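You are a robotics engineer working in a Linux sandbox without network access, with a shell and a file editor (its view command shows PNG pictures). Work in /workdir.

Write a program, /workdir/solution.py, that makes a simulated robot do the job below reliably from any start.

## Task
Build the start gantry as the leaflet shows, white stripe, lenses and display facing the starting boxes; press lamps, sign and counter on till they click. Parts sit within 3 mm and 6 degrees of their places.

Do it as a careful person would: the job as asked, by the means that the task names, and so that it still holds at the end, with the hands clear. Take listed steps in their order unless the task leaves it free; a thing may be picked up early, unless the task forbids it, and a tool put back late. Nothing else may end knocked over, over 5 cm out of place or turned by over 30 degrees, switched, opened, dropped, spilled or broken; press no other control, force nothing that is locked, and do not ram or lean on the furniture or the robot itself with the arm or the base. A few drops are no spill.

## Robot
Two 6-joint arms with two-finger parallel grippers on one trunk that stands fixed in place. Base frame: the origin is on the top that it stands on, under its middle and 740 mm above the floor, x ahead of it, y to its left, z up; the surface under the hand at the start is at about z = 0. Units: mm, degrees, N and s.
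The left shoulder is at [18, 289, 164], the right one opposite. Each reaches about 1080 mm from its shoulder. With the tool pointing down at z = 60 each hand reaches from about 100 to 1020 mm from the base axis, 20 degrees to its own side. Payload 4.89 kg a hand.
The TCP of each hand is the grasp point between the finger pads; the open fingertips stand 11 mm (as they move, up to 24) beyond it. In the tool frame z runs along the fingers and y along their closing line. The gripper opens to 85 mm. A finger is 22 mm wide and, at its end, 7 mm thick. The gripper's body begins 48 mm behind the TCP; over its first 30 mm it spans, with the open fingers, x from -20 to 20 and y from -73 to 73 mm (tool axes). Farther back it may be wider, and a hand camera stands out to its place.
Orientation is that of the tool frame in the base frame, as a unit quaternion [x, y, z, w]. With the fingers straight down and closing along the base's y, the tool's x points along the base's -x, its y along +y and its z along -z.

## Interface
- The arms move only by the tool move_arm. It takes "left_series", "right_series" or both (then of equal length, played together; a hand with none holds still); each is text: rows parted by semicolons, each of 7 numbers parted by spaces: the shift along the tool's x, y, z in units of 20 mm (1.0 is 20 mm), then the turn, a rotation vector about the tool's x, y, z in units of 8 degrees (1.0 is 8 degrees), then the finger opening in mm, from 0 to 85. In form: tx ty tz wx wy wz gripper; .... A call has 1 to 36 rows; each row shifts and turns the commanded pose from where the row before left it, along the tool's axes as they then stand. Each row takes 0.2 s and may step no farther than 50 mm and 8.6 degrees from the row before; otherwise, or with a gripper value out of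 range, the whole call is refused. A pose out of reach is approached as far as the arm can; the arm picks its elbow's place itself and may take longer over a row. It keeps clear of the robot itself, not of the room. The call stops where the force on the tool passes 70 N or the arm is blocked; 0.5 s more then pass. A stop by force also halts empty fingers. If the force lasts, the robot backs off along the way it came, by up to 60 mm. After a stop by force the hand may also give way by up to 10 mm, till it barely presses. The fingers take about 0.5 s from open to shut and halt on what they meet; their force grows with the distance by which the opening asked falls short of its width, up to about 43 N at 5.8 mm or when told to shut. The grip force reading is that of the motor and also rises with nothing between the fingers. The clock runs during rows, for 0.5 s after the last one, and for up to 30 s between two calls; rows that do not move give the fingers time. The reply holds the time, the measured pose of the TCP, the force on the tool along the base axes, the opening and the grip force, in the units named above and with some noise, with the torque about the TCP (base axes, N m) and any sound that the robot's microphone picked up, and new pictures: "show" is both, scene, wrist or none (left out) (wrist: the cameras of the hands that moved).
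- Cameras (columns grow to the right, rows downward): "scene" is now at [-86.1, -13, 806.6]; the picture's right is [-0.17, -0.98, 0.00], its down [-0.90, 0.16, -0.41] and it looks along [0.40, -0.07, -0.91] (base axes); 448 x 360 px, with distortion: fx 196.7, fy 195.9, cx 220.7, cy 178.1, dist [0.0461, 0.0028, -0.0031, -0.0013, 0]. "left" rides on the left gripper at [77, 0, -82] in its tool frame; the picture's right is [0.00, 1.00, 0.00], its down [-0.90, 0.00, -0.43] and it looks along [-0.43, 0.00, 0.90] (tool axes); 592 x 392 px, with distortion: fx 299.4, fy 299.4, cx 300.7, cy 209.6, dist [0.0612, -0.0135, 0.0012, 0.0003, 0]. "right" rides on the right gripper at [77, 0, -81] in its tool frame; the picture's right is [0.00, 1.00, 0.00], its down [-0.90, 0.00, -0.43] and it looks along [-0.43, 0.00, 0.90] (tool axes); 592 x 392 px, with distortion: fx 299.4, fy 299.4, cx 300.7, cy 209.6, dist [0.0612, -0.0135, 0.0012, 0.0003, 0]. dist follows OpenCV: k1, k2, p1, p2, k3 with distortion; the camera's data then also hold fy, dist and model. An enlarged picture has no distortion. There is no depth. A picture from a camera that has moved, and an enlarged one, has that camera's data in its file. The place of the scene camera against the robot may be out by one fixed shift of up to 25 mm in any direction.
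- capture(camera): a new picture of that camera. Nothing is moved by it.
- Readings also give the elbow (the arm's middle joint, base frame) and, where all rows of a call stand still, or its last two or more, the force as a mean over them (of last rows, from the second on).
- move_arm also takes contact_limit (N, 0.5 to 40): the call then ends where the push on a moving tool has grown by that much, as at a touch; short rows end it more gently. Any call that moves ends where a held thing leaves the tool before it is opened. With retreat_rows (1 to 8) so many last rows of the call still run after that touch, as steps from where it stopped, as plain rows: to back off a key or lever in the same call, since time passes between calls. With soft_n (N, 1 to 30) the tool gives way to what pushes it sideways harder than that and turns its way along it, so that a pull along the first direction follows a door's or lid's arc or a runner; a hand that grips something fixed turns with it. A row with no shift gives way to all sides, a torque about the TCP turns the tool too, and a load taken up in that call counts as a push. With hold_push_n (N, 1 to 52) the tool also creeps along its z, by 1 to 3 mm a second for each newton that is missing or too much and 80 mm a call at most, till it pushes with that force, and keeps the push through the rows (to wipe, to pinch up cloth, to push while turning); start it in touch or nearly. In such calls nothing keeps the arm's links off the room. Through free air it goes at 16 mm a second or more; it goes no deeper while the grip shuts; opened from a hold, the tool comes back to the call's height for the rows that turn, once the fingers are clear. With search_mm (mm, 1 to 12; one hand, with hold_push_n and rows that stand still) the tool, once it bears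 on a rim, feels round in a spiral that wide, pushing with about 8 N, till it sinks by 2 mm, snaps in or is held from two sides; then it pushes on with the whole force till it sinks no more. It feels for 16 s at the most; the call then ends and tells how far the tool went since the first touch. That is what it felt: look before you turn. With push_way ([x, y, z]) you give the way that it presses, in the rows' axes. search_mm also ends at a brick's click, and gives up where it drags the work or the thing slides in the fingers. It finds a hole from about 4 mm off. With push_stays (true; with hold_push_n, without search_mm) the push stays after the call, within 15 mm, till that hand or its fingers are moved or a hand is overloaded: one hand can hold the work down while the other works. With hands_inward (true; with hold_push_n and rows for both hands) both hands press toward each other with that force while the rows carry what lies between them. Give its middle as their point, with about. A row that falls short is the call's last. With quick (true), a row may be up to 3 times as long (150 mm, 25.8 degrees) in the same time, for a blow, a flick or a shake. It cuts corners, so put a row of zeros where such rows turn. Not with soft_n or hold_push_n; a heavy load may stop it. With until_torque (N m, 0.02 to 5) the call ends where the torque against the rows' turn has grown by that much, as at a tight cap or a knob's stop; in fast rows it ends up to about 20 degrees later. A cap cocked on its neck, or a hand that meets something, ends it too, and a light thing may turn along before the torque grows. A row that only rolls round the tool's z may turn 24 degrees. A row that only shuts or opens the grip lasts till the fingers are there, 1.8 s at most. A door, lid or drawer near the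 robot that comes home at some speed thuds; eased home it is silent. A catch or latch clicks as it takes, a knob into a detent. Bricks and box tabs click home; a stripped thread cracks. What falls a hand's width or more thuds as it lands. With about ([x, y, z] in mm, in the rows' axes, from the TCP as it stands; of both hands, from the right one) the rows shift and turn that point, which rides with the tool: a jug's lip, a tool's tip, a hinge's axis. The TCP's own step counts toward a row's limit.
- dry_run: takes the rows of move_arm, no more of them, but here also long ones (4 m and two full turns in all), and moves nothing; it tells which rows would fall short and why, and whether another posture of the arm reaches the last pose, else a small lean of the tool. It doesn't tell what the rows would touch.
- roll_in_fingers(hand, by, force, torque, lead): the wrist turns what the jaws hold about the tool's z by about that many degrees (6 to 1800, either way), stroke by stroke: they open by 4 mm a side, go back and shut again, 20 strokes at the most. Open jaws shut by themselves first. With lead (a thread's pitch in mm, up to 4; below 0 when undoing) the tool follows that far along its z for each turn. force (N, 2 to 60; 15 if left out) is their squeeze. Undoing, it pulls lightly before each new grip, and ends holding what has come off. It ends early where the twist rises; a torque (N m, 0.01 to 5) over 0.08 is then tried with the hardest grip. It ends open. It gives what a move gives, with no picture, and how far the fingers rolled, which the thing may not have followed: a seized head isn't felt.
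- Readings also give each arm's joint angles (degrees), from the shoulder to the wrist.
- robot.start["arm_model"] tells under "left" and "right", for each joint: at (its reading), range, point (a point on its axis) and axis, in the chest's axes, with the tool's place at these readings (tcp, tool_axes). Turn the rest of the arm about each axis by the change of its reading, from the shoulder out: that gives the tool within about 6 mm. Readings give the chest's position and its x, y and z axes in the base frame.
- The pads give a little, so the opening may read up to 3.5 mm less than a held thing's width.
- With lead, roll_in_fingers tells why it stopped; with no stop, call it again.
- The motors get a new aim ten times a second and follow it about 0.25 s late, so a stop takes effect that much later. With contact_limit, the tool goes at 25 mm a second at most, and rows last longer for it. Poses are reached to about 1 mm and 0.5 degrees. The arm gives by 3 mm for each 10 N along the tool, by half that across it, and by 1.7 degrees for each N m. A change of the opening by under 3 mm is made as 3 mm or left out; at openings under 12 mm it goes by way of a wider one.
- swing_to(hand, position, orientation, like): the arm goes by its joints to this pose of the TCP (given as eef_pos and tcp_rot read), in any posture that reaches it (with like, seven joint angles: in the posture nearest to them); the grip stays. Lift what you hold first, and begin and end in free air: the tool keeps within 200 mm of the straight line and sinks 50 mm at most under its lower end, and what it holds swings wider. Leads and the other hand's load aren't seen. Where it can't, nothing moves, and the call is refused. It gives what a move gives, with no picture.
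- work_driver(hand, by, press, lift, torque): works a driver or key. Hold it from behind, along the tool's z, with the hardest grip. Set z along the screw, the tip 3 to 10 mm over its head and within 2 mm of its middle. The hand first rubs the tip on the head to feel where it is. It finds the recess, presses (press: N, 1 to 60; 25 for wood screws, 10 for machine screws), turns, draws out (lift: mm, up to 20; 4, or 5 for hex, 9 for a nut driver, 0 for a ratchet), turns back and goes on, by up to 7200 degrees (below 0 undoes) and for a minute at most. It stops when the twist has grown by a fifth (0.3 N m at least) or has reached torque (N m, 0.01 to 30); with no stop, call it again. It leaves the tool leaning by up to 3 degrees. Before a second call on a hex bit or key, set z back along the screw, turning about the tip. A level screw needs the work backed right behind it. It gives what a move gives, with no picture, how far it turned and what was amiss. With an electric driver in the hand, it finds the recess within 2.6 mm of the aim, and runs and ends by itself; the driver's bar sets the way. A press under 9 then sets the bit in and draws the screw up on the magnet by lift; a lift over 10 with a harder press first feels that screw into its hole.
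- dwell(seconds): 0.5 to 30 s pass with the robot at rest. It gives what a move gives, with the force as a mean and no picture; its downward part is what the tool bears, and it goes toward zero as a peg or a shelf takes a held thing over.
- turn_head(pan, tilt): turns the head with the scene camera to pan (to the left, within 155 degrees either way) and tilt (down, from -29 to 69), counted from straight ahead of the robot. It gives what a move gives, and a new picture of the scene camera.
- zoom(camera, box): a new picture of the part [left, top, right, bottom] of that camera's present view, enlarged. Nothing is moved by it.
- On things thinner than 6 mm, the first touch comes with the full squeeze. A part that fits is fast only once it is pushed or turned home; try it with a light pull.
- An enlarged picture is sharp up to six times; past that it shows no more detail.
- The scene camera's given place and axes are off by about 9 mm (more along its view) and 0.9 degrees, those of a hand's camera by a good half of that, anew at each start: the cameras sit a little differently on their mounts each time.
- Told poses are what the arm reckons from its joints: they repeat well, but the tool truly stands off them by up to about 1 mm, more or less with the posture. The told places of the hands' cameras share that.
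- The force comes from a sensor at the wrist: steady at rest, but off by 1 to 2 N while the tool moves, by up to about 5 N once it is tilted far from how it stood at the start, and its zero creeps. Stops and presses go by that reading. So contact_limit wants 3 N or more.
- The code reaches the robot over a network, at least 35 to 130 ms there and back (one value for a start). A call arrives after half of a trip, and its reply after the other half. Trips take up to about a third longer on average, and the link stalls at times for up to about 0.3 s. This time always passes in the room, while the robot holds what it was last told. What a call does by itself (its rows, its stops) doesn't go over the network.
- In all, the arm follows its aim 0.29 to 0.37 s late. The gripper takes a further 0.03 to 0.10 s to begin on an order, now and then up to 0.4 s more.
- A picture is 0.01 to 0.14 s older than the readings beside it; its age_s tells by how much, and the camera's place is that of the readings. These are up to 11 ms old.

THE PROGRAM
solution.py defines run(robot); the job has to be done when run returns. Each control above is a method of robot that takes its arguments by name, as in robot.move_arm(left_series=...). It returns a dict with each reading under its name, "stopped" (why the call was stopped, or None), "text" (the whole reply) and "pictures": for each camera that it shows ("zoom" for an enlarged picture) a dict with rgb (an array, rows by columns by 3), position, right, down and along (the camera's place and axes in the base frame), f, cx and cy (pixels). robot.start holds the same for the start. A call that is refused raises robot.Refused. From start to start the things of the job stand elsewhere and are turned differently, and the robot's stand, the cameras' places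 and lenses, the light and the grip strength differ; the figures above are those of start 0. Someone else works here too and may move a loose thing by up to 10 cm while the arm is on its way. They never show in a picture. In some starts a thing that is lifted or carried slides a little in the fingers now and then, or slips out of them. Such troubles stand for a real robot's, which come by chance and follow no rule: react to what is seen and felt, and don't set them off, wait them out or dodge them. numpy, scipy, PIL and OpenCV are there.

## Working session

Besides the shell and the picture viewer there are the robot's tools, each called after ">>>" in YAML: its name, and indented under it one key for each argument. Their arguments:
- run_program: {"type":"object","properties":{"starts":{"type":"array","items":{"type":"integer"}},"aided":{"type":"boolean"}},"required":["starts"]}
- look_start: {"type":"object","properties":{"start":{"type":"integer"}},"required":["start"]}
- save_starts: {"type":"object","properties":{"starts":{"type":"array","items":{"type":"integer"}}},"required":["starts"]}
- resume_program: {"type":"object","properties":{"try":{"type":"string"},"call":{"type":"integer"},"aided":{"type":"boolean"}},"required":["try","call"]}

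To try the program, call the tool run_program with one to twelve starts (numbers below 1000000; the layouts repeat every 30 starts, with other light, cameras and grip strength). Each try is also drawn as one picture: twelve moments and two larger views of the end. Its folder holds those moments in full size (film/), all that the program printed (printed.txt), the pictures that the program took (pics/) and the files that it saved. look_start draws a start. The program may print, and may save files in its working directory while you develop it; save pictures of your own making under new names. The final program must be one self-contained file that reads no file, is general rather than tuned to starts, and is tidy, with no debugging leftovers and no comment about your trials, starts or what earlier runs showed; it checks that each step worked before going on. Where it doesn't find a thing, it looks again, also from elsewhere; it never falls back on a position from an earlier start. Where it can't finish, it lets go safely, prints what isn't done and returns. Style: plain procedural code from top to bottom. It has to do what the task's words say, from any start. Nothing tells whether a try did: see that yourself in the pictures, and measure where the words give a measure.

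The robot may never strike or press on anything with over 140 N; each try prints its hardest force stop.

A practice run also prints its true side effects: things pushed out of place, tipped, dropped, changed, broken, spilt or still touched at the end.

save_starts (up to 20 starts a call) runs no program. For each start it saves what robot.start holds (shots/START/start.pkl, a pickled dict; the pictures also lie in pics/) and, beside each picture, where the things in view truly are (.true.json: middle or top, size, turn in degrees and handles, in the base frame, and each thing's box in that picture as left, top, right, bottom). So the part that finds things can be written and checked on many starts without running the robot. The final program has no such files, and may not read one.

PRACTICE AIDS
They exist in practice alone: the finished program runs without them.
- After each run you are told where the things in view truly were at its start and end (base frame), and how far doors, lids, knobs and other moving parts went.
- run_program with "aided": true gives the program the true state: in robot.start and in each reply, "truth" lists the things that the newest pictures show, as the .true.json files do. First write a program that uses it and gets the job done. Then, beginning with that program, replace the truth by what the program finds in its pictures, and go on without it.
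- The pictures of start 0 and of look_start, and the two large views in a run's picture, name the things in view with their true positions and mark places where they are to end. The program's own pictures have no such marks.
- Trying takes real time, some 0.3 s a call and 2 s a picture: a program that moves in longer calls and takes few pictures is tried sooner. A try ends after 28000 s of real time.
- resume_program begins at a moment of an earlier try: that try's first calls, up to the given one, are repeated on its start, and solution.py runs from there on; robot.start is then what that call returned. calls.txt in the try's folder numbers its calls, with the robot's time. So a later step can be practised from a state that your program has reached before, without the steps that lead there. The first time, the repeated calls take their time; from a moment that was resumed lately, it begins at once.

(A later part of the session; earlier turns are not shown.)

```bash
cd /workdir; cat src/65_find.py
```

```text
# ---------------------------------------------------------------- finding parts

def ramp(x, zero, one):
    return np.clip((x - zero) / (one - zero), 0, 1).astype(np.float32)


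def colour_maps(view):
    """For each colour of the kit and of the table, how much each pixel is of it (0 to 1)."""
    h, s, v = cv2.split(cv2.cvtColor((view["rgb"] * view["gains"] / 255).astype(np.float32), cv2.COLOR_RGB2HSV))
    hues = {"red": (0, 10, 0.53), "yellow": (48, 10, 0.55), "green": (139, 11, 0.57), "blue": (222, 14, 0.45),
            "purple": (263, 14, 0.36), "mat": (156, 18, 0.24), "wood": (22, 14, 0.13)}
    maps = {name: ramp(np.abs(wrap(h - hue)), half + 6, half) * ramp(s, least - 0.05, least + 0.05) * ramp(v, 0.06, 0.14)
            for name, (hue, half, least) in hues.items()}
    maps["mat"] *= 1 - maps["green"]
    maps["dark"] = ramp(v, 0.35, 0.26) * np.maximum(ramp(s, 0.36, 0.26), ramp(v, 0.16, 0.1)) * (1 - maps["wood"])
    maps["pale"] = ramp(s, 0.31, 0.22) * ramp(v, 0.26, 0.35) * (1 - maps["wood"])
    return maps


def outlines(view, model, T):
    """Outlines (pixels) and colours of a model's pieces, the farthest first."""
    eye = carry(inverse(T), view["pose"][:3, 3])
    pieces = sorted(model["solids"], key=lambda s: -np.linalg.norm(s["corners"].mean(0) - eye))
    pieces += [p for p in model["patches"] if (eye - p["corners"][0]) @ p["normal"] > 0]
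    pixels, depth = project(view, carry(T, np.vstack([p["corners"] for p in pieces])))
    cuts = np.cumsum([len(p["corners"]) for p in pieces])
    return [(pixels[cut - len(p["corners"]):cut], p["colour"]) for p, cut in zip(pieces, cuts)
            if depth[cut - len(p["corners"]):cut].max() > 10]


def covered(view, things, grow):
    """Mask of the pixels that these (model, frame) pairs cover, grown by so many pixels."""
    mask = np.zeros(view["rgb"].shape[:2], np.uint8)
    for model, T in things:
        for pixels, _ in outlines(view, model, T):
            fill(mask, pixels, 1)
    return cv2.dilate(mask, np.ones((2 * grow + 1,) * 2, np.uint8)) > 0


def at_height(view, pixel, height):
    """The point at this height that a pixel shows."""
    ray = view["pose"][:3, :3] @ [*(pixel - view["centre"]) / view["f"], 1]
    return view["pose"][:3, 3] + ray * (height - view["pose"][2, 3]) / min(ray[2], -0.05)


def resting(kind, axes, x, y, floor=MAT):
    """Frame of a part that lies turned by axes with its middle over x, y."""
    middle = axes @ kind["middle"]
    return frame([x - middle[0], y - middle[1], floor - (kind["corners"] @ axes[2]).min()], axes)


def middle_of(part):
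    return carry(part["pose"], part["kind"]["middle"])


def seeds(view, maps, kind, unknown):
    """Pixels round which there is a spot of a kind's colours."""
    scale = view["f"] / view["pose"][2, 3]
    key = sum(maps[c] for c in kind["colours"])
    spots = cv2.GaussianBlur(key * ~unknown, (0, 0), 6 * scale) - cv2.GaussianBlur(key * ~unknown, (0, 0), 26 * scale)
    found = []
    while spots.max() > 0.33 and len(found) < 12:
        row, column = np.unravel_index(spots.argmax(), spots.shape)
        found.append(np.array([column, row], float))
        cv2.circle(spots, (int(column), int(row)), int(max(24, 0.6 * kind["radius"]) * scale), 0, -1)
    return found


def colour_pattern(view, kind, T, names):
    """Weights that ask for a part's colours where it shows at T and for others round it; and their corner."""
    pieces = outlines(view, kind, T)
    pixels = np.vstack([p for p, _ in pieces])
    corner = np.floor(pixels.min(0)).astype(int) - 4
    labels = np.zeros((np.ceil(pixels.max(0)).astype(int) + 5 - corner)[::-1], np.uint8)
    for pixels, colour in pieces:
        fill(labels, pixels - corner, names.index(colour) + 1 if colour in names else 9)
    ring = (cv2.dilate(labels, np.ones((7, 7), np.uint8)) > 0) & (labels == 0)
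    pattern = np.dstack([(labels == k + 1) - 0.5 * ring * (name in kind["colours"]) for k, name in enumerate(names)])
    return (pattern / np.abs(pattern).sum()).astype(np.float32), corner


def colour_guesses(view, maps, unknown, kind, rests, seed, slack):
    """Ways in which a part may lie near a pixel, going by colours: (likeness, frame), the likeliest first."""
    names = sorted({p["colour"] for p in kind["solids"] + kind["patches"]} - {"any"})
    slack, rim = int(slack * view["f"] / np.linalg.norm(at_height(view, seed, 20) - view["pose"][:3, 3])), 400
    image = np.pad(np.dstack([(2 * maps[name] - 1) * ~unknown for name in names]), ((rim, rim), (rim, rim), (0, 0)))

    def best_shift(axes, pixel, slack):
        height = carry(resting(kind, axes, 0, 0), kind["middle"])[2]
        pattern, corner = colour_pattern(view, kind, resting(kind, axes, *at_height(view, pixel, height)[:2]), names)
        (left, top), (rows, columns) = np.maximum(corner + rim - slack, 0), np.add(pattern.shape[:2], 2 * slack)
        window = image[top:top + rows, left:left + columns]
        if window.shape[:2] != (rows, columns):
            return -1, axes, pixel, None
        _, likeness, _, best = cv2.minMaxLoc(cv2.matchTemplate(window, pattern, cv2.TM_CCORR))
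        pixel = pixel + best - slack
        return likeness, axes, pixel, resting(kind, axes, *at_height(view, pixel, height)[:2])

    rough = []
    for rest in rests:
        span = 360 // kind["turns"] if abs(rest[2, 2]) > 0.99 else 360
        tries = [best_shift(turn("z", yaw) @ rest, seed, slack) for yaw in range(0, span, 15)]
        rough += [t for i, t in enumerate(tries) if t[0] >= max(0.1, tries[i - 1][0], tries[(i + 1) % len(tries)][0])]
    guesses = []
    for best in sorted(rough, key=lambda t: -t[0])[:5 * len(rests) if kind["radius"] < 40 else 4]:
        for step in (7, 3.5, 2, 1)[:1 + int(np.log2(kind["radius"] / 15))]:
            best = max((best_shift(turn("z", a) @ best[1], best[2], 4 + slack // 6) for a in (0, -step, step)), key=lambda t: t[0])
        guesses.append((best[0], best[3]))
    guesses.sort(key=lambda guess: -guess[0])
    return [guess for guess in guesses if guess[0] > max(0.4, guesses[0][0] - 0.2)]


def shrunk(view, scale):
    """A view at a smaller size."""
    rgb = cv2.resize(view["rgb"], None, fx=scale, fy=scale, interpolation=cv2.INTER_AREA)
    blind = cv2.resize(view["blind"].astype(np.uint8), rgb.shape[1::-1], interpolation=cv2.INTER_NEAREST) > 0
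    return {**view, "rgb": rgb, "blind": blind, "f": view["f"] * scale, "centre": (view["centre"] + 0.5) * scale - 0.5}


def on_floor(view, wood, kind, T):
    """A frame moved along the line of sight till the part rests on the mat or on the wood that shows round it."""
    body = covered(view, [(kind, T)], 4)
    ring = covered(view, [(kind, T)], 9) & ~body
    floor = MAT * (1 - np.clip(1.3 * wood[ring].mean(), 0, 1)) if ring.any() else MAT
    ray = carry(T, kind["middle"]) - view["pose"][:3, 3]
    return shifted(T, ray / ray[2] * (floor - carry(T, kind["corners"])[:, 2].min()))


def refit(view, kind, T, reach, others):
    """Fit a part that lies on the table: the balance of evidence, the share of its edges found, and its frame."""
    tilt = max(1, 70 / kind["radius"])
    T = fit([view], kind, T, [6, 6, 0.05, 0.05, 0.05, 6], (reach, reach / 1.6, reach / 2.5), others)[0]
    T, found, matches = fit([view], kind, T, [2, 2, 0.15, tilt, tilt, 3], (2, 1.3, 0.9, 0.7), others)
    return sum((m["counts"] * (2 * m["hit"] - 1)).sum() for m in matches), found, T


def close_guesses(view, kind, rests, near, others):
    """Fit every way in which a part may lie near a point of an enlarged view; the best first."""
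    scale = view["f"] / np.linalg.norm(near - view["pose"][:3, 3])
    small = shrunk(view, min(1, max(1, 40 / kind["radius"]) / scale))
    maps, unknown = colour_maps(small), covered(small, small["hand"] + others, 1) | small["blind"]
    guesses = colour_guesses(small, maps, unknown, kind, rests, project(small, near)[0], 6 + 0.1 * kind["radius"])
    return sorted((refit(view, kind, on_floor(small, maps["wood"], kind, T), 3, others) for _, T in guesses),
                  key=lambda guess: -guess[0])


def in_sight(job, without=None):
    """Models and frames of all known things that may hide a part."""
    return [(PLATE, job["plate"]), (MAST_SHAPE, TOP)] + [(part["kind"], part["pose"]) for part in standing(job, without)]


def twins(kind, T):
    """The frames in which a part looks just as in T."""
    return [T @ frame(axes=turn("z", 360 * k / kind["turns"])) for k in range(kind["turns"])]


def apart(kind, a, b):
    """Distance and angle between two frames of a part."""
    cosine = max((np.trace(T[:3, :3].T @ b[:3, :3]) - 1) / 2 for T in twins(kind, a))
    angle = np.degrees(np.arccos(np.clip(a[:3, 2] @ b[:3, 2] if kind["turns"] > 4 else cosine, -1, 1)))
    return np.linalg.norm(carry(a, kind["middle"]) - carry(b, kind["middle"])), angle


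def believe(part, guesses):
    """Keep the best of the (evidence, share found, frame) guesses as a part's pose, and its rivals beside it."""
    kept = []
    for guess in sorted(guesses, key=lambda guess: -guess[0]):
        if all(apart(part["kind"], guess[2], other[2])[1] > 20 for other in kept):
            kept.append(guess)
    part["guesses"] = [guess for guess in kept[:4] if guess[0] > kept[0][0] - 150]
    part["pose"] = part["guesses"][0][2]


def certain(part):
    return len(part["guesses"]) < 2 or part["guesses"][0][0] - part["guesses"][1][0] > 70


def restudy(job, hand, part):
    """Measure a loose part anew from where the hand is. False if it does not show where it was."""
    kind = part["kind"]
    view = look(job, hand, carry(part["pose"], kind["corners"]), 10)
    if view is None:
        return False
    fits = [refit(view, kind, T, 3, in_sight(job, part)) for _, _, T in part["guesses"]]
    if max(found for _, found, _ in fits) < 0.55:
        return False
    believe(part, [(old[0] + new[0], *new[1:]) for old, new in zip(part["guesses"], fits)])
    return True


def forget(part):
    if part["pose"] is not None:
        part["last"] = middle_of(part)
    part.update(pose=None, hand=None, seated=False)


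def check_parts(job, view, maps):
    """Forget each loose part whose colours a view does not show in its place."""
    for part in standing(job):
        kind = part["kind"]
        pixels, depth = project(view, carry(part["pose"], kind["corners"]))
        if part["seated"] or depth.min() < 60 or not inside(view, pixels, 6).all():
            continue
        unknown = covered(view, view["hand"] + in_sight(job, part), 2) | view["blind"]
        body = covered(view, [(kind, part["pose"])], 0)
        shown = body & ~unknown
        if shown.sum() > 0.5 * body.sum() and sum(maps[c] for c in kind["colours"])[shown].mean() < 0.35:
            forget(part)


def spot_parts(job, hand, view, maps, any_way):
    """Look in a whole view for the parts that are missing; with any_way, also for such as have fallen over."""
    for kind in [BEAM, COUNTER, BARRIER, *LAMPS, SIGN, TYRE, TOWER]:
        missing = [part for part in job["parts"] if part["kind"] is kind and part["pose"] is None]
        if not missing:
            continue
        rests = kind["rests"] if any_way or any(part["touched"] for part in missing) else kind["rests"][:kind["usual"]]
        unknown = covered(view, view["hand"] + in_sight(job), 2) | view["blind"]
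        rough = [colour_guesses(view, maps, unknown, kind, rests, seed, 8 + 0.55 * kind["radius"])
                 for seed in seeds(view, maps, kind, unknown)]
        for likeness, T in sorted((guesses[0] for guesses in rough if guesses), key=lambda guess: -guess[0])[:5]:
            near = carry(T, kind["middle"])
            if not missing or likeness < 0.45 or any(np.linalg.norm(middle_of(p) - near) < 20 for p in standing(job)):
                continue
            close = look(job, hand, carry(T, kind["corners"]), 12 + 0.1 * kind["radius"])
            guesses = close_guesses(close, kind, rests, near, in_sight(job)) if close else []
            DBG("spot", kind["name"], near.round(), round(likeness, 2), [(int(g[0]), round(g[1], 2)) for g in guesses[:3]])
            if guesses and guesses[0][1] > 0.55 and guesses[0][0] > 20:
                missing.sort(key=lambda part: 1e4 if part["last"] is None else np.linalg.norm(part["last"] - near))
                believe(missing.pop(0), guesses)


# ---------------------------------------------------------------- the room round the kit

def carve(job, view, maps):
    """Lower the heights that unknown things may have, wherever a view sees past them onto the bare table."""
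    hand = covered(view, view["hand"], 3) | view["blind"]
    table = maps["mat"] + maps["wood"] > 0.5
    white_or_kit = (maps["pale"] > 0.5) | covered(view, in_sight(job), 4)
    rows, columns = np.indices(hand.shape)
    rays = np.dstack([columns - view["centre"][0], rows - view["centre"][1], np.full(hand.shape, view["f"])]) @ view["pose"][:3, :3].T
    reach = view["pose"][0, 3] + rays[..., 0] * view["pose"][2, 3] / np.maximum(-rays[..., 2], 1)
    bare = (table | white_or_kit & (reach < job["back"])).astype(np.uint8)
    bare = cv2.morphologyEx(cv2.morphologyEx(bare, cv2.MORPH_CLOSE, np.ones((5, 5))), cv2.MORPH_OPEN, np.ones((9, 9)))
    for level in (MAT, 15, 30, 50, 75, 110):
        if level < view["pose"][2, 3] - 60:
            free = on_plane(view, np.float32(bare * ~hand), frame([0, 0, level]), *GRID) > 0.9
            job["heights"][free] = np.minimum(job["heights"][free], level)


def map_room(job):
    """From the carved heights, what the hand and the arm have to stay above.

    Behind the mat stand the leaflets, which lean back, and behind them the wall.
    """
    x, y = np.meshgrid(*GRID, indexing="ij")
    heights = job["heights"]
    for part in standing(job):
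        outline = np.zeros(x.shape, np.uint8)
        fill(outline, np.column_stack(cells(carry(part["pose"], part["kind"]["corners"]))[::-1]), 1)
        heights[cv2.dilate(outline, np.ones((5, 5))) > 0] = MAT
    heights[(np.hypot(x - 60, np.abs(y) - 420) < 170) | (np.hypot(x, y) < 150)] = MAT
    heights = np.where((x > job["back"]) & (heights >= UNSEEN), 900, heights)
    for row in np.flatnonzero(GRID[0] > job["back"]):
        heights[row] = np.minimum(heights[row], heights[row - 1] + 2.3 * CELL)
    heights[x > job["back"] + 200] = 900
    job["near"] = cv2.dilate(heights, np.ones((3, 3)))
    job["round"] = cv2.dilate(heights, cv2.getStructuringElement(cv2.MORPH_ELLIPSE, (15, 15)))


def scan(job, hand, any_way=False):
    """Take a whole view, and bring the parts' places and the map of the room up to date with it."""
    view = look(job, hand)
    maps = colour_maps(view)
    check_parts(job, view, maps)
    spot_parts(job, hand, view, maps, any_way)
    if job["back"] is not None:
        carve(job, view, maps)
        map_room(job)
    return view, maps


def overlook(job, hand, target, distance, slopes=(0, 15, 30), toward=None):
    """Bring a camera over a point, at the first of these slopes that the arm can reach."""
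    heading = np.degrees(np.arctan2(target[1] + 420 * SIDE[hand], target[0] - 60))
    yaws = [heading + a for a in (0, 45, -45, 90, -90, 135, -135, 180)] if toward is None else [toward]
    return any(travel(job, hand, facing(target, distance + more, yaw, slope), 85)
               for slope in slopes for more in (0, 70) for yaw in yaws)


def survey(job):
    """Look over the whole table: for the parts, the mat, and what else stands there."""
    x, y = job["plate"][:2, 3]
    shots = []
    for dx, dy in ((-110, 230), (120, 230), (120, -170), (-60, -170), (-120, 20), (60, 20)):
        if any(travel(job, "right", facing([x + dx + more, y + dy, 0], 430, 0, 0), 85) for more in (0, 40, 80)):
            shots.append(scan(job, "right"))
    for view, maps in shots:
        job["mat"] |= on_plane(view, maps["mat"], frame([0, 0, MAT]), *GRID) > 0.5
    job["back"] = GRID[0][job["mat"].sum(1) > 0.5 * job["mat"].sum(1).max()].max()
    for view, maps in shots:
        carve(job, view, maps)
    map_room(job)


def search(job):
    """Look for missing parts, first round where they were, then from ever other places. True if none is left."""
    def missing():
        return [part for part in job["parts"] if part["pose"] is None]

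    x, y = job["plate"][:2, 3]
    places = [part["last"][:2] for part in missing() if part["last"] is not None]
    places += [(x + dx, y + dy) for dx, dy in ((-220, -280), (-220, 0), (-220, 280), (0, 300), (170, 300), (140, 0), (170, -250), (0, -250))]
    for hand, distance, slopes in (("right", 340, (0, 15, 30)), ("right", 360, (30, -25)), ("left", 380, (10, 30))):
        for place in places:
            if not missing():
                return True
            use_hand(job, hand)
            if overlook(job, hand, [*place, 0], distance, slopes):
                scan(job, hand, any_way=True)
    return not missing()


def inspect(job, hand, part):
    """Look at a loose part from near by, and from its ends till it is clear which way round it lies."""
    if overlook(job, hand, middle_of(part), 300):
        scan(job, hand)
        if part["pose"] is None or not restudy(job, hand, part):
            forget(part)
            scan(job, hand, any_way=True)
    for angle in (0, 180, 50, 230, -50, 130):
        if part["pose"] is None or certain(part):
            break
        way = part["pose"][:3, 2] if abs(part["pose"][2, 2]) < 0.7 else part["pose"][:3, 1]
        toward = np.degrees(np.arctan2(way[1], way[0])) + angle
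        if (overlook(job, hand, middle_of(part), 250, (40, 28), toward)
                or overlook(job, hand, middle_of(part), 250, (-22,), toward + 180)):
            restudy(job, hand, part)
    return part["pose"] is not None
```

```bash
cd /workdir; cat src/70_plan.py src/80_work.py
```

```text
# ---------------------------------------------------------------- choosing grips and places

APPROACH = frame([0, 0, -45])


def grips_of(kind):
    """Every way in which the hand can hold a part, with the tool's frame in the part's."""
    if "holds" not in kind:
        kind["holds"] = []
        for number, (axis, width, middle) in enumerate(kind["grips"]):
            closing = np.eye(3)["xyz".index(axis)]
            start = np.array([0, 1.0, 0]) if axis == "z" else np.array([0, 0, -1.0])
            skin = hand_skin(width + 2)
            wanted = np.where(skin[:, 2] < fingertip(width) - 39, 4, 0.5)
            for angle, sign, depth in itertools.product(range(0, 360, 15), (1, -1), (11, 8, 5, 2)):
                along = turn(axis, angle) @ start
                tool = frame(middle + (depth - fingertip(width)) * along,
                             np.column_stack([np.cross(sign * closing, along), sign * closing, along]))
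                if all((gaps(carry(tool, skin), s) > wanted).all() for s in kind["bulk"]):
                    kind["holds"].append({"frame": tool, "width": width, "last": number < kind["last_grips"] and
                                          along[2] < -0.85, "cost": 4 * (11 - depth) + 5 * number})
    return kind["holds"]


def tilt_of(tool):
    return np.degrees(np.arccos(np.clip(-tool[2, 2], -1, 1)))


def grip_room(job, hand, grip, T, solids, gap):
    """Room to spare for a hand that comes to a part at T with the fingers wider by gap, shuts, and lifts."""
    tool = T @ grip["frame"]
    room = room_left(job, hand, [tool, shifted(tool, [0, 0, 20]), shifted(tool, [0, 0, 40])], grip["width"], solids)
    if room < 0:
        return room
    return min(room, room_left(job, hand, [tool, tool @ frame([0, 0, -20]), tool @ APPROACH], grip["width"] + gap, solids))


def with_other_parked(job, hand):
    return {**job, "aim": {hand: job["aim"][hand], OTHER[hand]: rest_frames(OTHER[hand])[0]}}


def ways_to_take(job, hand, kind, T, solids, wanted):
    """Grips on a part at T for which there is room, as (cost, grip, frame of the part), the best first."""
    tries = []
    for twin, grip in itertools.product(twins(kind, T), grips_of(kind)):
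        tool = twin @ grip["frame"]
        if abs(tool[2, 1]) < 0.25 and tilt_of(tool) < 70 and wanted(grip):
            room = grip_room(job, hand, grip, twin, solids, 16)
            if room >= 0:
                wrist = abs(arm_pose(hand, tool[None])[0][0, 5])
                tries.append((grip["cost"] + tilt_of(tool) ** 2 / 40 + wrist / 30, grip, twin))
    return sorted(tries, key=lambda way: way[0])


def has_route(job, plan, solids):
    hand, grip, kind = plan["hand"], plan["grip"], plan["part"]["kind"]
    start, end = plan["from"] @ grip["frame"], plan["to"] @ grip["frame"]
    load = carry(inverse(grip["frame"]), kind["skin"])
    lifted, hover = shifted(start, [0, 0, 40]), shifted(end, [0, 0, 40])
    return route(job, hand, lifted, hover, grip["width"], solids, load) is not None


def plan_to_seat(job, hand, part, seat):
    """A way to bring a part straight into its place, or None."""
    kind, solids, job = part["kind"], obstacles(job, part), with_other_parked(job, hand)
    for _, grip, twin in ways_to_take(job, hand, kind, part["pose"], solids, lambda grip: grip["last"]):
        ends = [(grip_room(job, hand, grip, T, solids, 10), T) for T in twins(kind, seat)]
        ends.sort(key=lambda end: abs(arm_pose(hand, (end[1] @ grip["frame"])[None])[0][0, 5]) / 30 - min(end[0], 4))
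        for room, T in ends:
            plan = {"hand": hand, "part": part, "grip": grip, "from": twin, "to": T, "seat": True}
            if room >= 0 and has_route(job, plan, solids):
                return plan
    return None


def free_spots(job, part, away):
    """Places on the mat or on the wood before it, with their distance from all else; the roomiest first."""
    x, y = np.meshgrid(*GRID, indexing="ij")
    rows, columns = (job["mat"].sum(k) > 0.5 * job["mat"].sum(k).max() for k in (1, 0))
    mat = rows[:, None] & columns
    taken = np.zeros(x.shape, np.uint8)
    for model, T in in_sight(job, part):
        fill(taken, np.column_stack(cells(carry(T, model["corners"]))[::-1]), 1)
    taken[(job["near"] > MAT) | (np.hypot(x - 60, np.abs(y) - 420) < 230)] = 1
    clear = cv2.distanceTransform(1 - taken, cv2.DIST_L2, 5) * CELL
    spots = []
    for floor, area in ((MAT, mat), (0, columns & (x > 90) & (x < GRID[0][rows].min()))):
        inner = cv2.distanceTransform(area.astype(np.uint8), cv2.DIST_L2, 5) * CELL
        for i, j in itertools.product(range(0, x.shape[0], 5), range(0, x.shape[1], 5)):
            if inner[i, j] > 32 and clear[i, j] > 40 and (away is None or np.hypot(x[i, j] - away[0], y[i, j] - away[1]) > 130):
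                way = np.linalg.norm(middle_of(part)[:2] - [x[i, j], y[i, j]])
                spots.append((way / 12 - min(clear[i, j], 85) + 25 * (floor == 0), x[i, j], y[i, j], floor))
    return [spot[1:] for spot in sorted(spots)], clear


def steps_to_upright(axes):
    return round(np.degrees(np.arccos(np.clip(axes[2, 2], -1, 1))) / 90)


def ways_to_set_down(job, hand, part, grip, rest, spots, clear, solids):
    """Frames of a part that is held by grip and set down on a free spot, turned by rest."""
    kind = part["kind"]
    for x, y, floor in spots:
        ends = [resting(kind, turn("z", yaw) @ rest, x, y, floor) for yaw in range(0, 360, 30)]
        joints, leeway, _ = arm_pose(hand, np.array(ends) @ grip["frame"])
        for k in np.argsort(np.abs(joints[:, 5]) + np.abs(joints[:, 4] - 90)):
            if (leeway[k] > 8 and clear[cells(carry(ends[k], kind["skin"]))].min() > 22
                    and grip_room(job, hand, grip, ends[k], solids, 12) >= 0):
                yield ends[k]


def plan_to_table(job, hand, part, rests, away=None):
    """A way to set a part down on a free spot in one of these rests, where it is easy to take again; or None."""
    kind, solids, job = part["kind"], obstacles(job, part), with_other_parked(job, hand)
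    spots, clear = free_spots(job, part, away)
    later = solids + placed(BEAM["bulk"], job["plate"] @ frame(BEAM_SEAT))
    options = []
    for cost, grip, twin in ways_to_take(job, hand, kind, part["pose"], solids, lambda grip: True):
        for rest in rests:
            tool = resting(kind, rest, 0, 0) @ grip["frame"]
            low = carry(tool, hand_skin(grip["width"]))[:, 2].min()
            if abs(tool[2, 1]) < 0.25 and tilt_of(tool) < 70 and low > MAT + 2.8:
                options.append((cost + tilt_of(tool) ** 2 / 40, grip, twin, rest))
    for _, grip, twin, rest in sorted(options, key=lambda option: option[0])[:8]:
        for T in itertools.islice(ways_to_set_down(job, hand, part, grip, rest, spots[:60], clear, solids), 25):
            plan = {"hand": hand, "part": part, "grip": grip, "from": twin, "to": T, "seat": False}
            if easy_to_take(job, kind, T, later) and has_route(job, plan, solids):
                return plan
    return None


def easy_to_take(job, kind, T, solids):
    """Whether the right hand can come straight down onto a part at T, with room to spare."""
    job = with_other_parked(job, "right")
    straight = [g for g in grips_of(kind) if tilt_of(T @ g["frame"]) < 12 and (g["last"] or T[2, 2] < 0.9)]
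    return any(grip_room(job, "right", grip, shifted(T, [0, 0, 8]), solids, 30) > 2 for grip in straight[:8])


def plan_move(job, part, seat):
    """The next move that brings a part nearer to its seat; with no seat, only to standing upright."""
    kind, steps = part["kind"], steps_to_upright(part["pose"])
    better = [rest for rest in kind["rests"] if steps_to_upright(rest) < steps]
    same = [max(kind["rests"], key=lambda rest: max(rest[2] @ T[2, :3] for T in twins(kind, part["pose"])))]
    for hand in SIDE:
        plan = plan_to_seat(job, hand, part, seat) if steps == 0 else plan_to_table(job, hand, part, better)
        plan = plan or plan_to_table(job, hand, part, same, middle_of(part))
        if plan:
            return plan
    return None


# ---------------------------------------------------------------- handling parts

def new_job(robot):
    job = {"robot": robot, "reading": robot.start, "heard": "", "plate": None, "back": None, "calibrated": [], "mount": {},
           "aim": {hand: tool_frame(robot.start, hand) for hand in SIDE}, "opening": dict.fromkeys(SIDE, 85),
           "error": dict.fromkeys(SIDE, np.eye(4)), "gains": dict.fromkeys(SIDE, np.ones(3)),
           "parts": [{"kind": kind, "pose": None, "last": None, "hand": None, "seated": False, "touched": False}
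                     for kind, _ in STEPS + PRESSED]}
    job["mat"] = np.zeros([len(steps) for steps in GRID], bool)
    for name in ("heights", "near", "round"):
        job[name] = np.full(job["mat"].shape, UNSEEN, np.float32)
    for hand in SIDE:
        shot = robot.start["pictures"][hand]
        axes = Rotation.from_matrix(np.array([shot["right"], shot["down"], shot["along"]]).T).as_matrix()
        job["mount"][hand] = inverse(job["aim"][hand]) @ frame(shot["position"], axes)
    return job


def tool_now(job, hand):
    return tool_frame(job["reading"], hand)


def still_held(job, part):
    """Check by the fingers' opening that a part is in the hand; if it is not, forget where it is."""
    hand = part["hand"]
    part["pose"] = tool_now(job, hand) @ part["in_hand"]
    if abs(job["reading"][hand + "_grip_width"] - part["grip"]["width"]) < 4:
        return True
    DBG("lost", part["kind"]["name"], job["reading"][hand + "_grip_width"], job["reading"]["stopped"], middle_of(part).round())
    let_go(job, part)
    forget(part)
    return False


def let_go(job, part, gap=12):
    """Open the fingers and draw them back."""
    hand = part["hand"]
    set_fingers(job, hand, part["grip"]["width"] + gap)
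    part["hand"] = None
    glide(job, hand, job["aim"][hand] @ APPROACH)


def measure_in_hand(job, part, view):
    """Find how a part sits between the fingers, where it may have slid or turned. False if that is unclear."""
    kind, tool = part["kind"], view["tool"]
    pivot = tool @ frame([0, 0, fingertip(part["grip"]["width"]) - 10])

    def attempt(x, z, angle, reaches):
        start = pivot @ nudge([x, 0, z, 0, angle, 0]) @ inverse(pivot) @ tool @ part["in_hand"]
        T, found, matches = fit([view], kind, start, [2, 0.5, 1, 0.4, 3, 0.4], reaches, pivot=pivot)
        return sum((2 * m["hit"] - 1).sum() for m in matches), found, T

    best = attempt(0, 0, 0, (2, 1.3, 0.9, 0.7))
    first = best[1]
    if best[1] < 0.72:
        slides = itertools.product((0, -5, 5, -10, 10), (0, 5, 10, -5), (0, -8, 8, -18, 18))
        best = max([best] + [attempt(*slide, (3.5, 2, 1.2, 0.7)) for slide in slides], key=lambda guess: guess[0])
    change = inverse(pivot) @ best[2] @ inverse(tool @ part["in_hand"]) @ pivot
    DBG("in hand", kind["name"], round(first, 2), round(best[1], 2), change[:3, 3].round(1), rotation_vector(change[:3, :3]).round(1))
    if best[1] > 0.5:
        part["in_hand"] = inverse(tool) @ best[2]
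    return best[1] > 0.5


def look_at_held(job, part, more=()):
    hand = part["hand"]
    corners = carry(part["in_hand"], part["kind"]["corners"])
    corners = carry(tool_now(job, hand), np.clip(corners, [-150, -60, -20], [60, 60, 200]))
    return look(job, hand, np.vstack([corners, *more]), 14)


def take(job, plan):
    """Grip a part as planned and lift it. False if it is not in the hand then."""
    hand, part, grip = plan["hand"], plan["part"], plan["grip"]
    kind, before = part["kind"], part["pose"]
    if not travel(job, hand, plan["from"] @ grip["frame"] @ APPROACH, grip["width"] + 16):
        return False
    if not restudy(job, hand, part):
        forget(part)
        return False
    T = max(twins(kind, part["pose"]), key=lambda twin: np.trace(twin[:3, :3].T @ plan["from"][:3, :3]))
    distance, angle = apart(kind, before, T)
    DBG("take", kind["name"], hand, middle_of(part).round(1), round(part["guesses"][0][1], 2), round(distance, 1), round(angle, 1), round(tilt_of(T @ grip["frame"])))
    if distance > 5 or angle > 9 or grip_room(job, hand, grip, T, obstacles(job, part), 16) < -2:
        return False
    tool = T @ grip["frame"]
    glide(job, hand, tool @ frame([0, 0, -35]))
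    if not glide(job, hand, tool, 9, contact_limit=9) and np.linalg.norm(tool_now(job, hand)[:3, 3] - tool[:3, 3]) > 3:
        glide(job, hand, tool @ APPROACH)
        part["touched"] = True
        return False
    held = inverse(tool_now(job, hand)) @ T
    planned = inverse(grip["frame"])
    off = held @ inverse(planned)
    part.update(hand=hand, grip=grip, touched=True,
                in_hand=nudge([off[0, 3], 0, off[2, 3], 0, rotation_vector(off[:3, :3])[1], 0]) @ planned)
    set_fingers(job, hand, 0)
    if not still_held(job, part):
        return False
    glide(job, hand, shifted(job["aim"][hand], [0, 0, 40]), 10)
    if not still_held(job, part):
        return False
    measure_in_hand(job, part, look_at_held(job, part))
    return True


def bring_over(job, part, T, height):
    """Carry a held part till it hovers over T. False if it does not get there."""
    hand = part["hand"]
    arrived = travel(job, hand, shifted(T, [0, 0, 40]) @ inverse(part["in_hand"]))
    return still_held(job, part) and arrived and (
        glide(job, hand, shifted(T, [0, 0, height]) @ inverse(part["in_hand"]), 10, contact_limit=10), still_held(job, part))[1]


def set_down(job, part, T):
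    """Lower a held part till the table bears it at T, and let go."""
    hand = part["hand"]
    if not bring_over(job, part, T, 20):
        return False
    measure_in_hand(job, part, look_at_held(job, part))
    glide(job, hand, shifted(T, [0, 0, 8]) @ inverse(part["in_hand"]), 6, contact_limit=6)
    glide(job, hand, shifted(T, [0, 0, -3]) @ inverse(part["in_hand"]), 2, contact_limit=4)
    if still_held(job, part):
        DBG("set down", part["kind"]["name"], (part["pose"][:3, 3] - T[:3, 3]).round(1), T[:3, 3].round(), round(tilt_of(job["aim"][hand])))
        let_go(job, part)
        believe(part, [(0, 1, T)])
        if not restudy(job, hand, part):
            forget(part)
    return True


def push_home(job, part, seat, pressed):
    """Lower a held part onto its pegs. Gives how far it is left above its seat, and whether it clicked."""
    hand = part["hand"]

    def left_over():
        give = 0.3 * max(0, job["reading"][hand + "_ft_force"][2])
        DBG("  push", ((tool_now(job, hand) @ part["in_hand"])[:3, 3] - seat[:3, 3]).round(1), job["reading"][hand + "_ft_force"], job["reading"]["text"].split("\n")[-3:], job["reading"]["stopped"])
        return (tool_now(job, hand) @ part["in_hand"])[2, 3] - seat[2, 3]

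    def press(force, **more):
        down = job["aim"][hand][:3, :3].T @ [0, 0, -1]
        follow(job, hand, [job["aim"][hand]] * 8, hold_push_n=force, push_way=down.round(4).tolist(), **more)

    job["heard"] = ""
    glide(job, hand, shifted(seat, [0, 0, part["kind"]["peg"] + 2]) @ inverse(part["in_hand"]), 5)
    glide(job, hand, shifted(seat, [0, 0, -2]) @ inverse(part["in_hand"]), 3, contact_limit=14)
    if left_over() > part["kind"]["peg"] - 3.2 and still_held(job, part):
        press(12, search_mm=4)
    if (pressed and "click" not in job["heard"] or left_over() > 2) and part["hand"] and still_held(job, part):
        press(32 if pressed else 15)
    return (left_over(), "click" in job["heard"]) if part["hand"] and still_held(job, part) else (99, False)


def put_in_place(job, part, seat, support):
    """Fit a held part into its seat on support, a (model, frame) pair, and let go. False if it is still held."""
    hand, kind = part["hand"], part["kind"]
    pressed = support[0] is BEAM
    for _ in range(3):
        if not bring_over(job, part, seat, kind["peg"] + 10):
            return part["hand"] is None
        measure_in_hand(job, part, look_at_held(job, part))
        view = look(job, hand)
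        others = [(p["kind"], p["pose"]) for p in standing(job) if p["kind"] is not support[0]] + [(kind, view["tool"] @ part["in_hand"])]
        T, found, _ = fit([view], *support, [1, 1, 0.5, 0.1, 0.1, 0.3], (2.5, 1.5, 1, 0.8), others, pivot=frame(seat[:3, 3]))
        seen = T @ inverse(support[1]) @ seat
        DBG("support", round(found, 2), (seen[:3, 3] - seat[:3, 3]).round(1), rotation_vector(seen[:3, :3] @ seat[:3, :3].T).round(1))
        aim = frame([*seen[:2, 3], seat[2, 3]], seat[:3, :3]) if found > 0.45 and apart(kind, seen, seat)[0] < 3 else seat
        left, clicked = push_home(job, part, aim, pressed)
        DBG("seat", kind["name"], round(left, 1), clicked)
        if part["hand"] is None:
            return True
        if left < 2.2 or clicked:
            let_go(job, part, 10)
            part.update(pose=seat, seated=True)
            return True
        glide(job, hand, shifted(job["aim"][hand], [0, 0, 25]), 8)
    return False


def bring(job, kind, seat, support):
    """Bring a loose part of a kind into its seat; with no seat, stand it upright on the table."""
    for _ in range(14):
        if not search(job) and not any(p["kind"] is kind and not p["seated"] for p in standing(job)):
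            break
        loose = [p for p in standing(job) if p["kind"] is kind and not p["seated"]]
        part = min(loose, key=lambda p: 0 if seat is None else np.linalg.norm(middle_of(p) - seat[:3, 3]))
        if seat is None and steps_to_upright(part["pose"]) == 0:
            return True
        use_hand(job, "right")
        if not inspect(job, "right", part) or not search(job):
            continue
        plan = plan_move(job, part, seat)
        if plan is None:
            DBG("no plan", kind["name"], middle_of(part))
            return False
        use_hand(job, plan["hand"])
        if not take(job, plan):
            continue
        if not (put_in_place(job, part, plan["to"], support) if plan["seat"] else set_down(job, part, plan["to"])):
            if part["hand"] and not set_down(job, part, plan["from"]) and part["hand"]:
                raise RuntimeError("stuck")
        if part["seated"]:
            return True
    return False


def build(job):
    for hand in SIDE:
        glide(job, hand, shifted(job["aim"][hand], [0, 0, max(0, 370 - job["aim"][hand][2, 3])]), 40)
    find_plate(job)
    use_hand(job, "right")
    survey(job)
    for kind, place in STEPS:
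        if kind is BEAM:
            for small, _ in PRESSED:
                bring(job, small, None, None)
        if not bring(job, kind, job["plate"] @ frame(place), (PLATE, job["plate"])):
            raise RuntimeError(f"a {kind['name']} is not in its place")
    beam = job["plate"] @ frame(BEAM_SEAT)
    for kind, x in PRESSED:
        if not bring(job, kind, beam @ frame([x, 0, 20]), (BEAM, beam)):
            raise RuntimeError(f"the {kind['name']} is not in its place")
```

```bash
cd /workdir; cat dev/t_all.py dev/lib.py dev/build.sh dev/mont.py; ls start0/pics shots | head -50
```

```text
import pickle
def slim(v): return {k:a for k,a in v.items() if k not in("gx","gy","hand")}
def run(robot):
    job=new_job(robot)
    try:
        build(job)
        out=[]
        for x in (-90,0,90):
            c=carry(job["plate"],[x,28,140])
            for yaw,slope in ((0,60),(40,55),(-40,55)):
                if travel(job,"right",facing(c,220,yaw,slope),85):
                    out.append(slim(look(job,"right",carry(job["plate"],[[x-55,28,115],[x+55,28,190]]),5)))
        pickle.dump((job["plate"],out),open("m.pkl","wb"))
    finally:
        pickle.dump({k:job[k] for k in ("heights","near","mat","back","plate")},open("room.pkl","wb"))
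import glob,json,pickle,time,sys,os
for _f in sorted(glob.glob('/workdir/src/[1-8]*.py')): exec(compile(open(_f).read(),_f,'exec'))
from PIL import Image
np.set_printoptions(suppress=True,precision=2,linewidth=160)
def shot_of(png):
    j=json.load(open(png[:-4]+'.json')); j['rgb']=np.array(Image.open(png).convert('RGB')); return j
def sheet(ims,cols=2,name='/tmp/a.png'):
    h=max(i.shape[0] for i in ims); w=max(i.shape[1] for i in ims)
    ims=[np.pad(i,((0,h-i.shape[0]),(0,w-i.shape[1]),(0,0))) for i in ims]
    while len(ims)%cols: ims.append(ims[0]*0)
    Image.fromarray(np.vstack([np.hstack(ims[i:i+cols]) for i in range(0,len(ims),cols)])).save(name)
def draw(v,items,sc=1):
    im=cv2.resize(v['rgb'],None,fx=sc,fy=sc,interpolation=cv2.INTER_CUBIC)
    for m,T in items:
        k=match_edges(v,m,T,1)
        if k:
            ok=(k['weight']>0)&(np.abs(edge_misses(k,T))<max(.5,1.2/k['scale']))
            for u,w in zip(project(v,carry(T,k['points']))[0],ok):
                cv2.circle(im,tuple(np.round((u+.5)*sc-.5).astype(int).tolist()),1,(255,0,255) if w else (0,255,255),-1)
    return im
def view_of(png,err=np.eye(4),gains=np.ones(3),opening=85):
    shot=shot_of(png); rgb=shot['rgb']
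    if 'dist' in shot:
        matrix = np.array([[shot["f"], 0, shot["cx"] - 0.5], [0, shot.get("fy", shot["f"]), shot["cy"] - 0.5], [0, 0, 1]])
        even = np.array([[shot["f"], 0, shot["cx"] - 0.5], [0, shot["f"], shot["cy"] - 0.5], [0, 0, 1]])
        rgb = cv2.undistort(rgb, matrix, np.array(shot["dist"]), None, even)
    told=frame(shot["position"],Rotation.from_matrix(np.array([shot["right"], shot["down"], shot["along"]]).T).as_matrix())
    v={"rgb": rgb, "f": shot["f"], "centre": np.array([shot["cx"], shot["cy"]]) - 0.5, "told": told,"pose": told @ err,"tool": told @ inverse(LENS),"gains":gains}
    v['hand']=[(fingers(opening),v['tool'])]; add_gradients(v); v['blind']=np.zeros(rgb.shape[:2],bool); return v
def survey_data(n):
    f=sorted(glob.glob(f'/workdir/runs/01[01]_start{n}/survey.pkl'))[-1]; d=pickle.load(open(f,'rb'))
    for v in d['views']+[z[2] for z in d['zooms']]:
        v['hand']=[(fingers(85),v['tool'])]; add_gradients(v)
        v['blind']=behind_arms({'aim':{'right':v['tool'],'left':rest_frames('left')[0]}},v)|(cv2.dilate((v['rgb'].max(2)==0).astype(np.uint8),np.ones((5,5)))>0)*(v['f']<400)
    return d
STARTS=[0,1,2,3,4,5,6,9,10,12,14,16,18,19]
SHAPES={'barrier':BARRIER,'tyre':TYRE,'tower':TOWER,'beam':BEAM,'red':LAMPS[0],'yellow':LAMPS[1],'green':LAMPS[2],'sign':SIGN,'counter':COUNTER}
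def short(name):
    for k in ('barrier','tyre','tower','beam','sign','counter'):
        if k in name: return k
    if 'lamp' in name: return name.split()[0]
def true_pose(th):
    k=short(th['name']); m=SHAPES[k]
    R=turn('z',th['yaw'])@turn('x',{'sign':100.6}.get(k,90) if th['tilt']>45 else 0)
    return frame(np.array(th['centre'])-R@((m['low']+m['high'])/2),R)
def pose_error(kd,T,T0):
    c=np.linalg.norm(carry(T,kd['middle'])-carry(T0,kd['middle']))
    a=min(np.linalg.norm(rotation_vector((T[:3,:3]@turn('z',360*i/kd['turns'])).T@T0[:3,:3])) for i in range(kd['turns']))
    return c,a
#!/bin/sh
cd /workdir; cat src/[1-8]*.py ${1:-src/90_run.py} > solution.py; python3 -m py_compile solution.py
import sys
from PIL import Image, ImageDraw
import os
cols=int(sys.argv[1]); sc=float(sys.argv[2]); fs=sys.argv[3:]
ims=[Image.open(f).convert('RGB') for f in fs]
ims=[i.resize((int(i.width*sc),int(i.height*sc)),Image.LANCZOS) for i in ims]
w=max(i.width for i in ims); h=max(i.height for i in ims)
W=Image.new('RGB',(w*cols,h*((len(ims)+cols-1)//cols)))
for k,i in enumerate(ims):
    ImageDraw.Draw(i).text((2,2),os.path.basename(fs[k])[:-4],fill=(255,255,0)); W.paste(i,(w*(k%cols),h*(k//cols)))
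W.save('/tmp/a.png')
shots:
0
1
10
11
12
13
14
15
16
17
18
19
2
3
4
5
6
7
8
9

start0/pics:
000_left.json
000_left.png
000_right.json
000_right.png
000_scene.json
000_scene.png
```

View /workdir/start0/pics/000_scene.png

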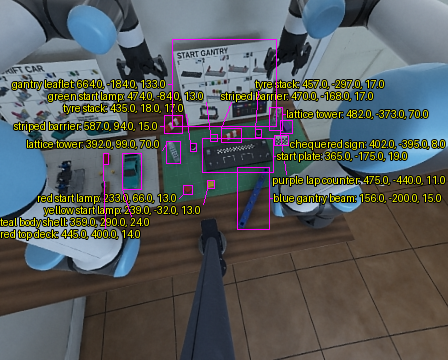

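>>> run_program:
  starts: [0]
  aided: true

```text
start 0: the program crashed; ended at 1511 s after 955 calls; force stops 0; side effects: none; picture: runs/013_start0/film.png
truly, at the start (base frame, mm): striped barrier middle [587.0, 94.0, 15.0], turned -142.0 degrees; tyre stack middle [435.0, 18.0, 17.0], turned -164.0 degrees; lattice tower middle [392.0, 99.0, 70.0], turned -69.0 degrees; striped barrier middle [470.0, -168.0, 17.0], turned 19.0 degrees; tyre stack middle [457.0, -297.0, 17.0], turned 177.0 degrees; lattice tower middle [482.0, -373.0, 70.0], turned -118.0 degrees; blue gantry beam middle [156.0, -200.0, 15.0], turned -37.0 degrees; red start lamp middle [233.0, 66.0, 13.0], turned -54.0 degrees; yellow start lamp middle [239.0, -32.0, 13.0], turned -4.0 degrees; green start lamp middle [474.0, -84.0, 13.0], turned -170.0 degrees; chequered sign middle [402.0, -395.0, 8.0], turned -96.0 degrees; purple lap counter middle [475.0, -440.0, 11.0], turned -170.0 degrees; gantry leaflet middle [664.0, -184.0, 133.0], turned -91.0 degrees; teal body shell middle [359.0, 290.0, 24.0], turned -93.0 degrees; start plate middle [365.0, -175.0, 19.0], turned -90.0 degrees; red top deck middle [445.0, 400.0, 14.0], turned -90.0 degrees
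truly, at the end (base frame, mm): striped barrier middle [365.0, -273.0, 29.0], turned -89.0 degrees; tyre stack middle [328.0, -48.0, 29.0], turned -110.0 degrees; lattice tower middle [392.0, -47.0, 82.0], turned -90.0 degrees; striped barrier middle [364.0, -77.0, 29.0], turned 90.0 degrees; lattice tower middle [393.0, -303.0, 82.0], turned -90.0 degrees; blue gantry beam middle [156.0, -200.0, 15.0], turned -37.0 degrees; red start lamp middle [220.0, 70.0, 16.0], turned -60.0 degrees; yellow start lamp middle [220.0, -50.0, 16.0], turned -30.0 degrees; green start lamp middle [460.0, 100.0, 16.0], turned 120.0 degrees; chequered sign middle [490.0, 10.0, 8.0], turned -60.0 degrees; purple lap counter middle [460.0, -440.0, 11.0], turned -120.0 degrees; start plate middle [365.0, -175.0, 19.0], turned -90.0 degrees; white-spoked kit wheel middle [313.0, 650.0, 19.0], turned 0.0 degrees; yellow battery middle [315.0, 740.0, 8.0], turned -94.0 degrees; white-spoked kit wheel middle [269.0, 650.0, 19.0], turned 0.0 degrees; wheel rack middle [290.0, 650.0, 7.0], turned -90.0 degrees
Traceback (most recent call last):
  File "solution.py", line 1552, in run
    build(job)
    ~~~~~^^^^^
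  File "solution.py", line 1541, in build
    raise RuntimeError(f"a {kind['name']} is not in its place")
RuntimeError: a beam is not in its place
```

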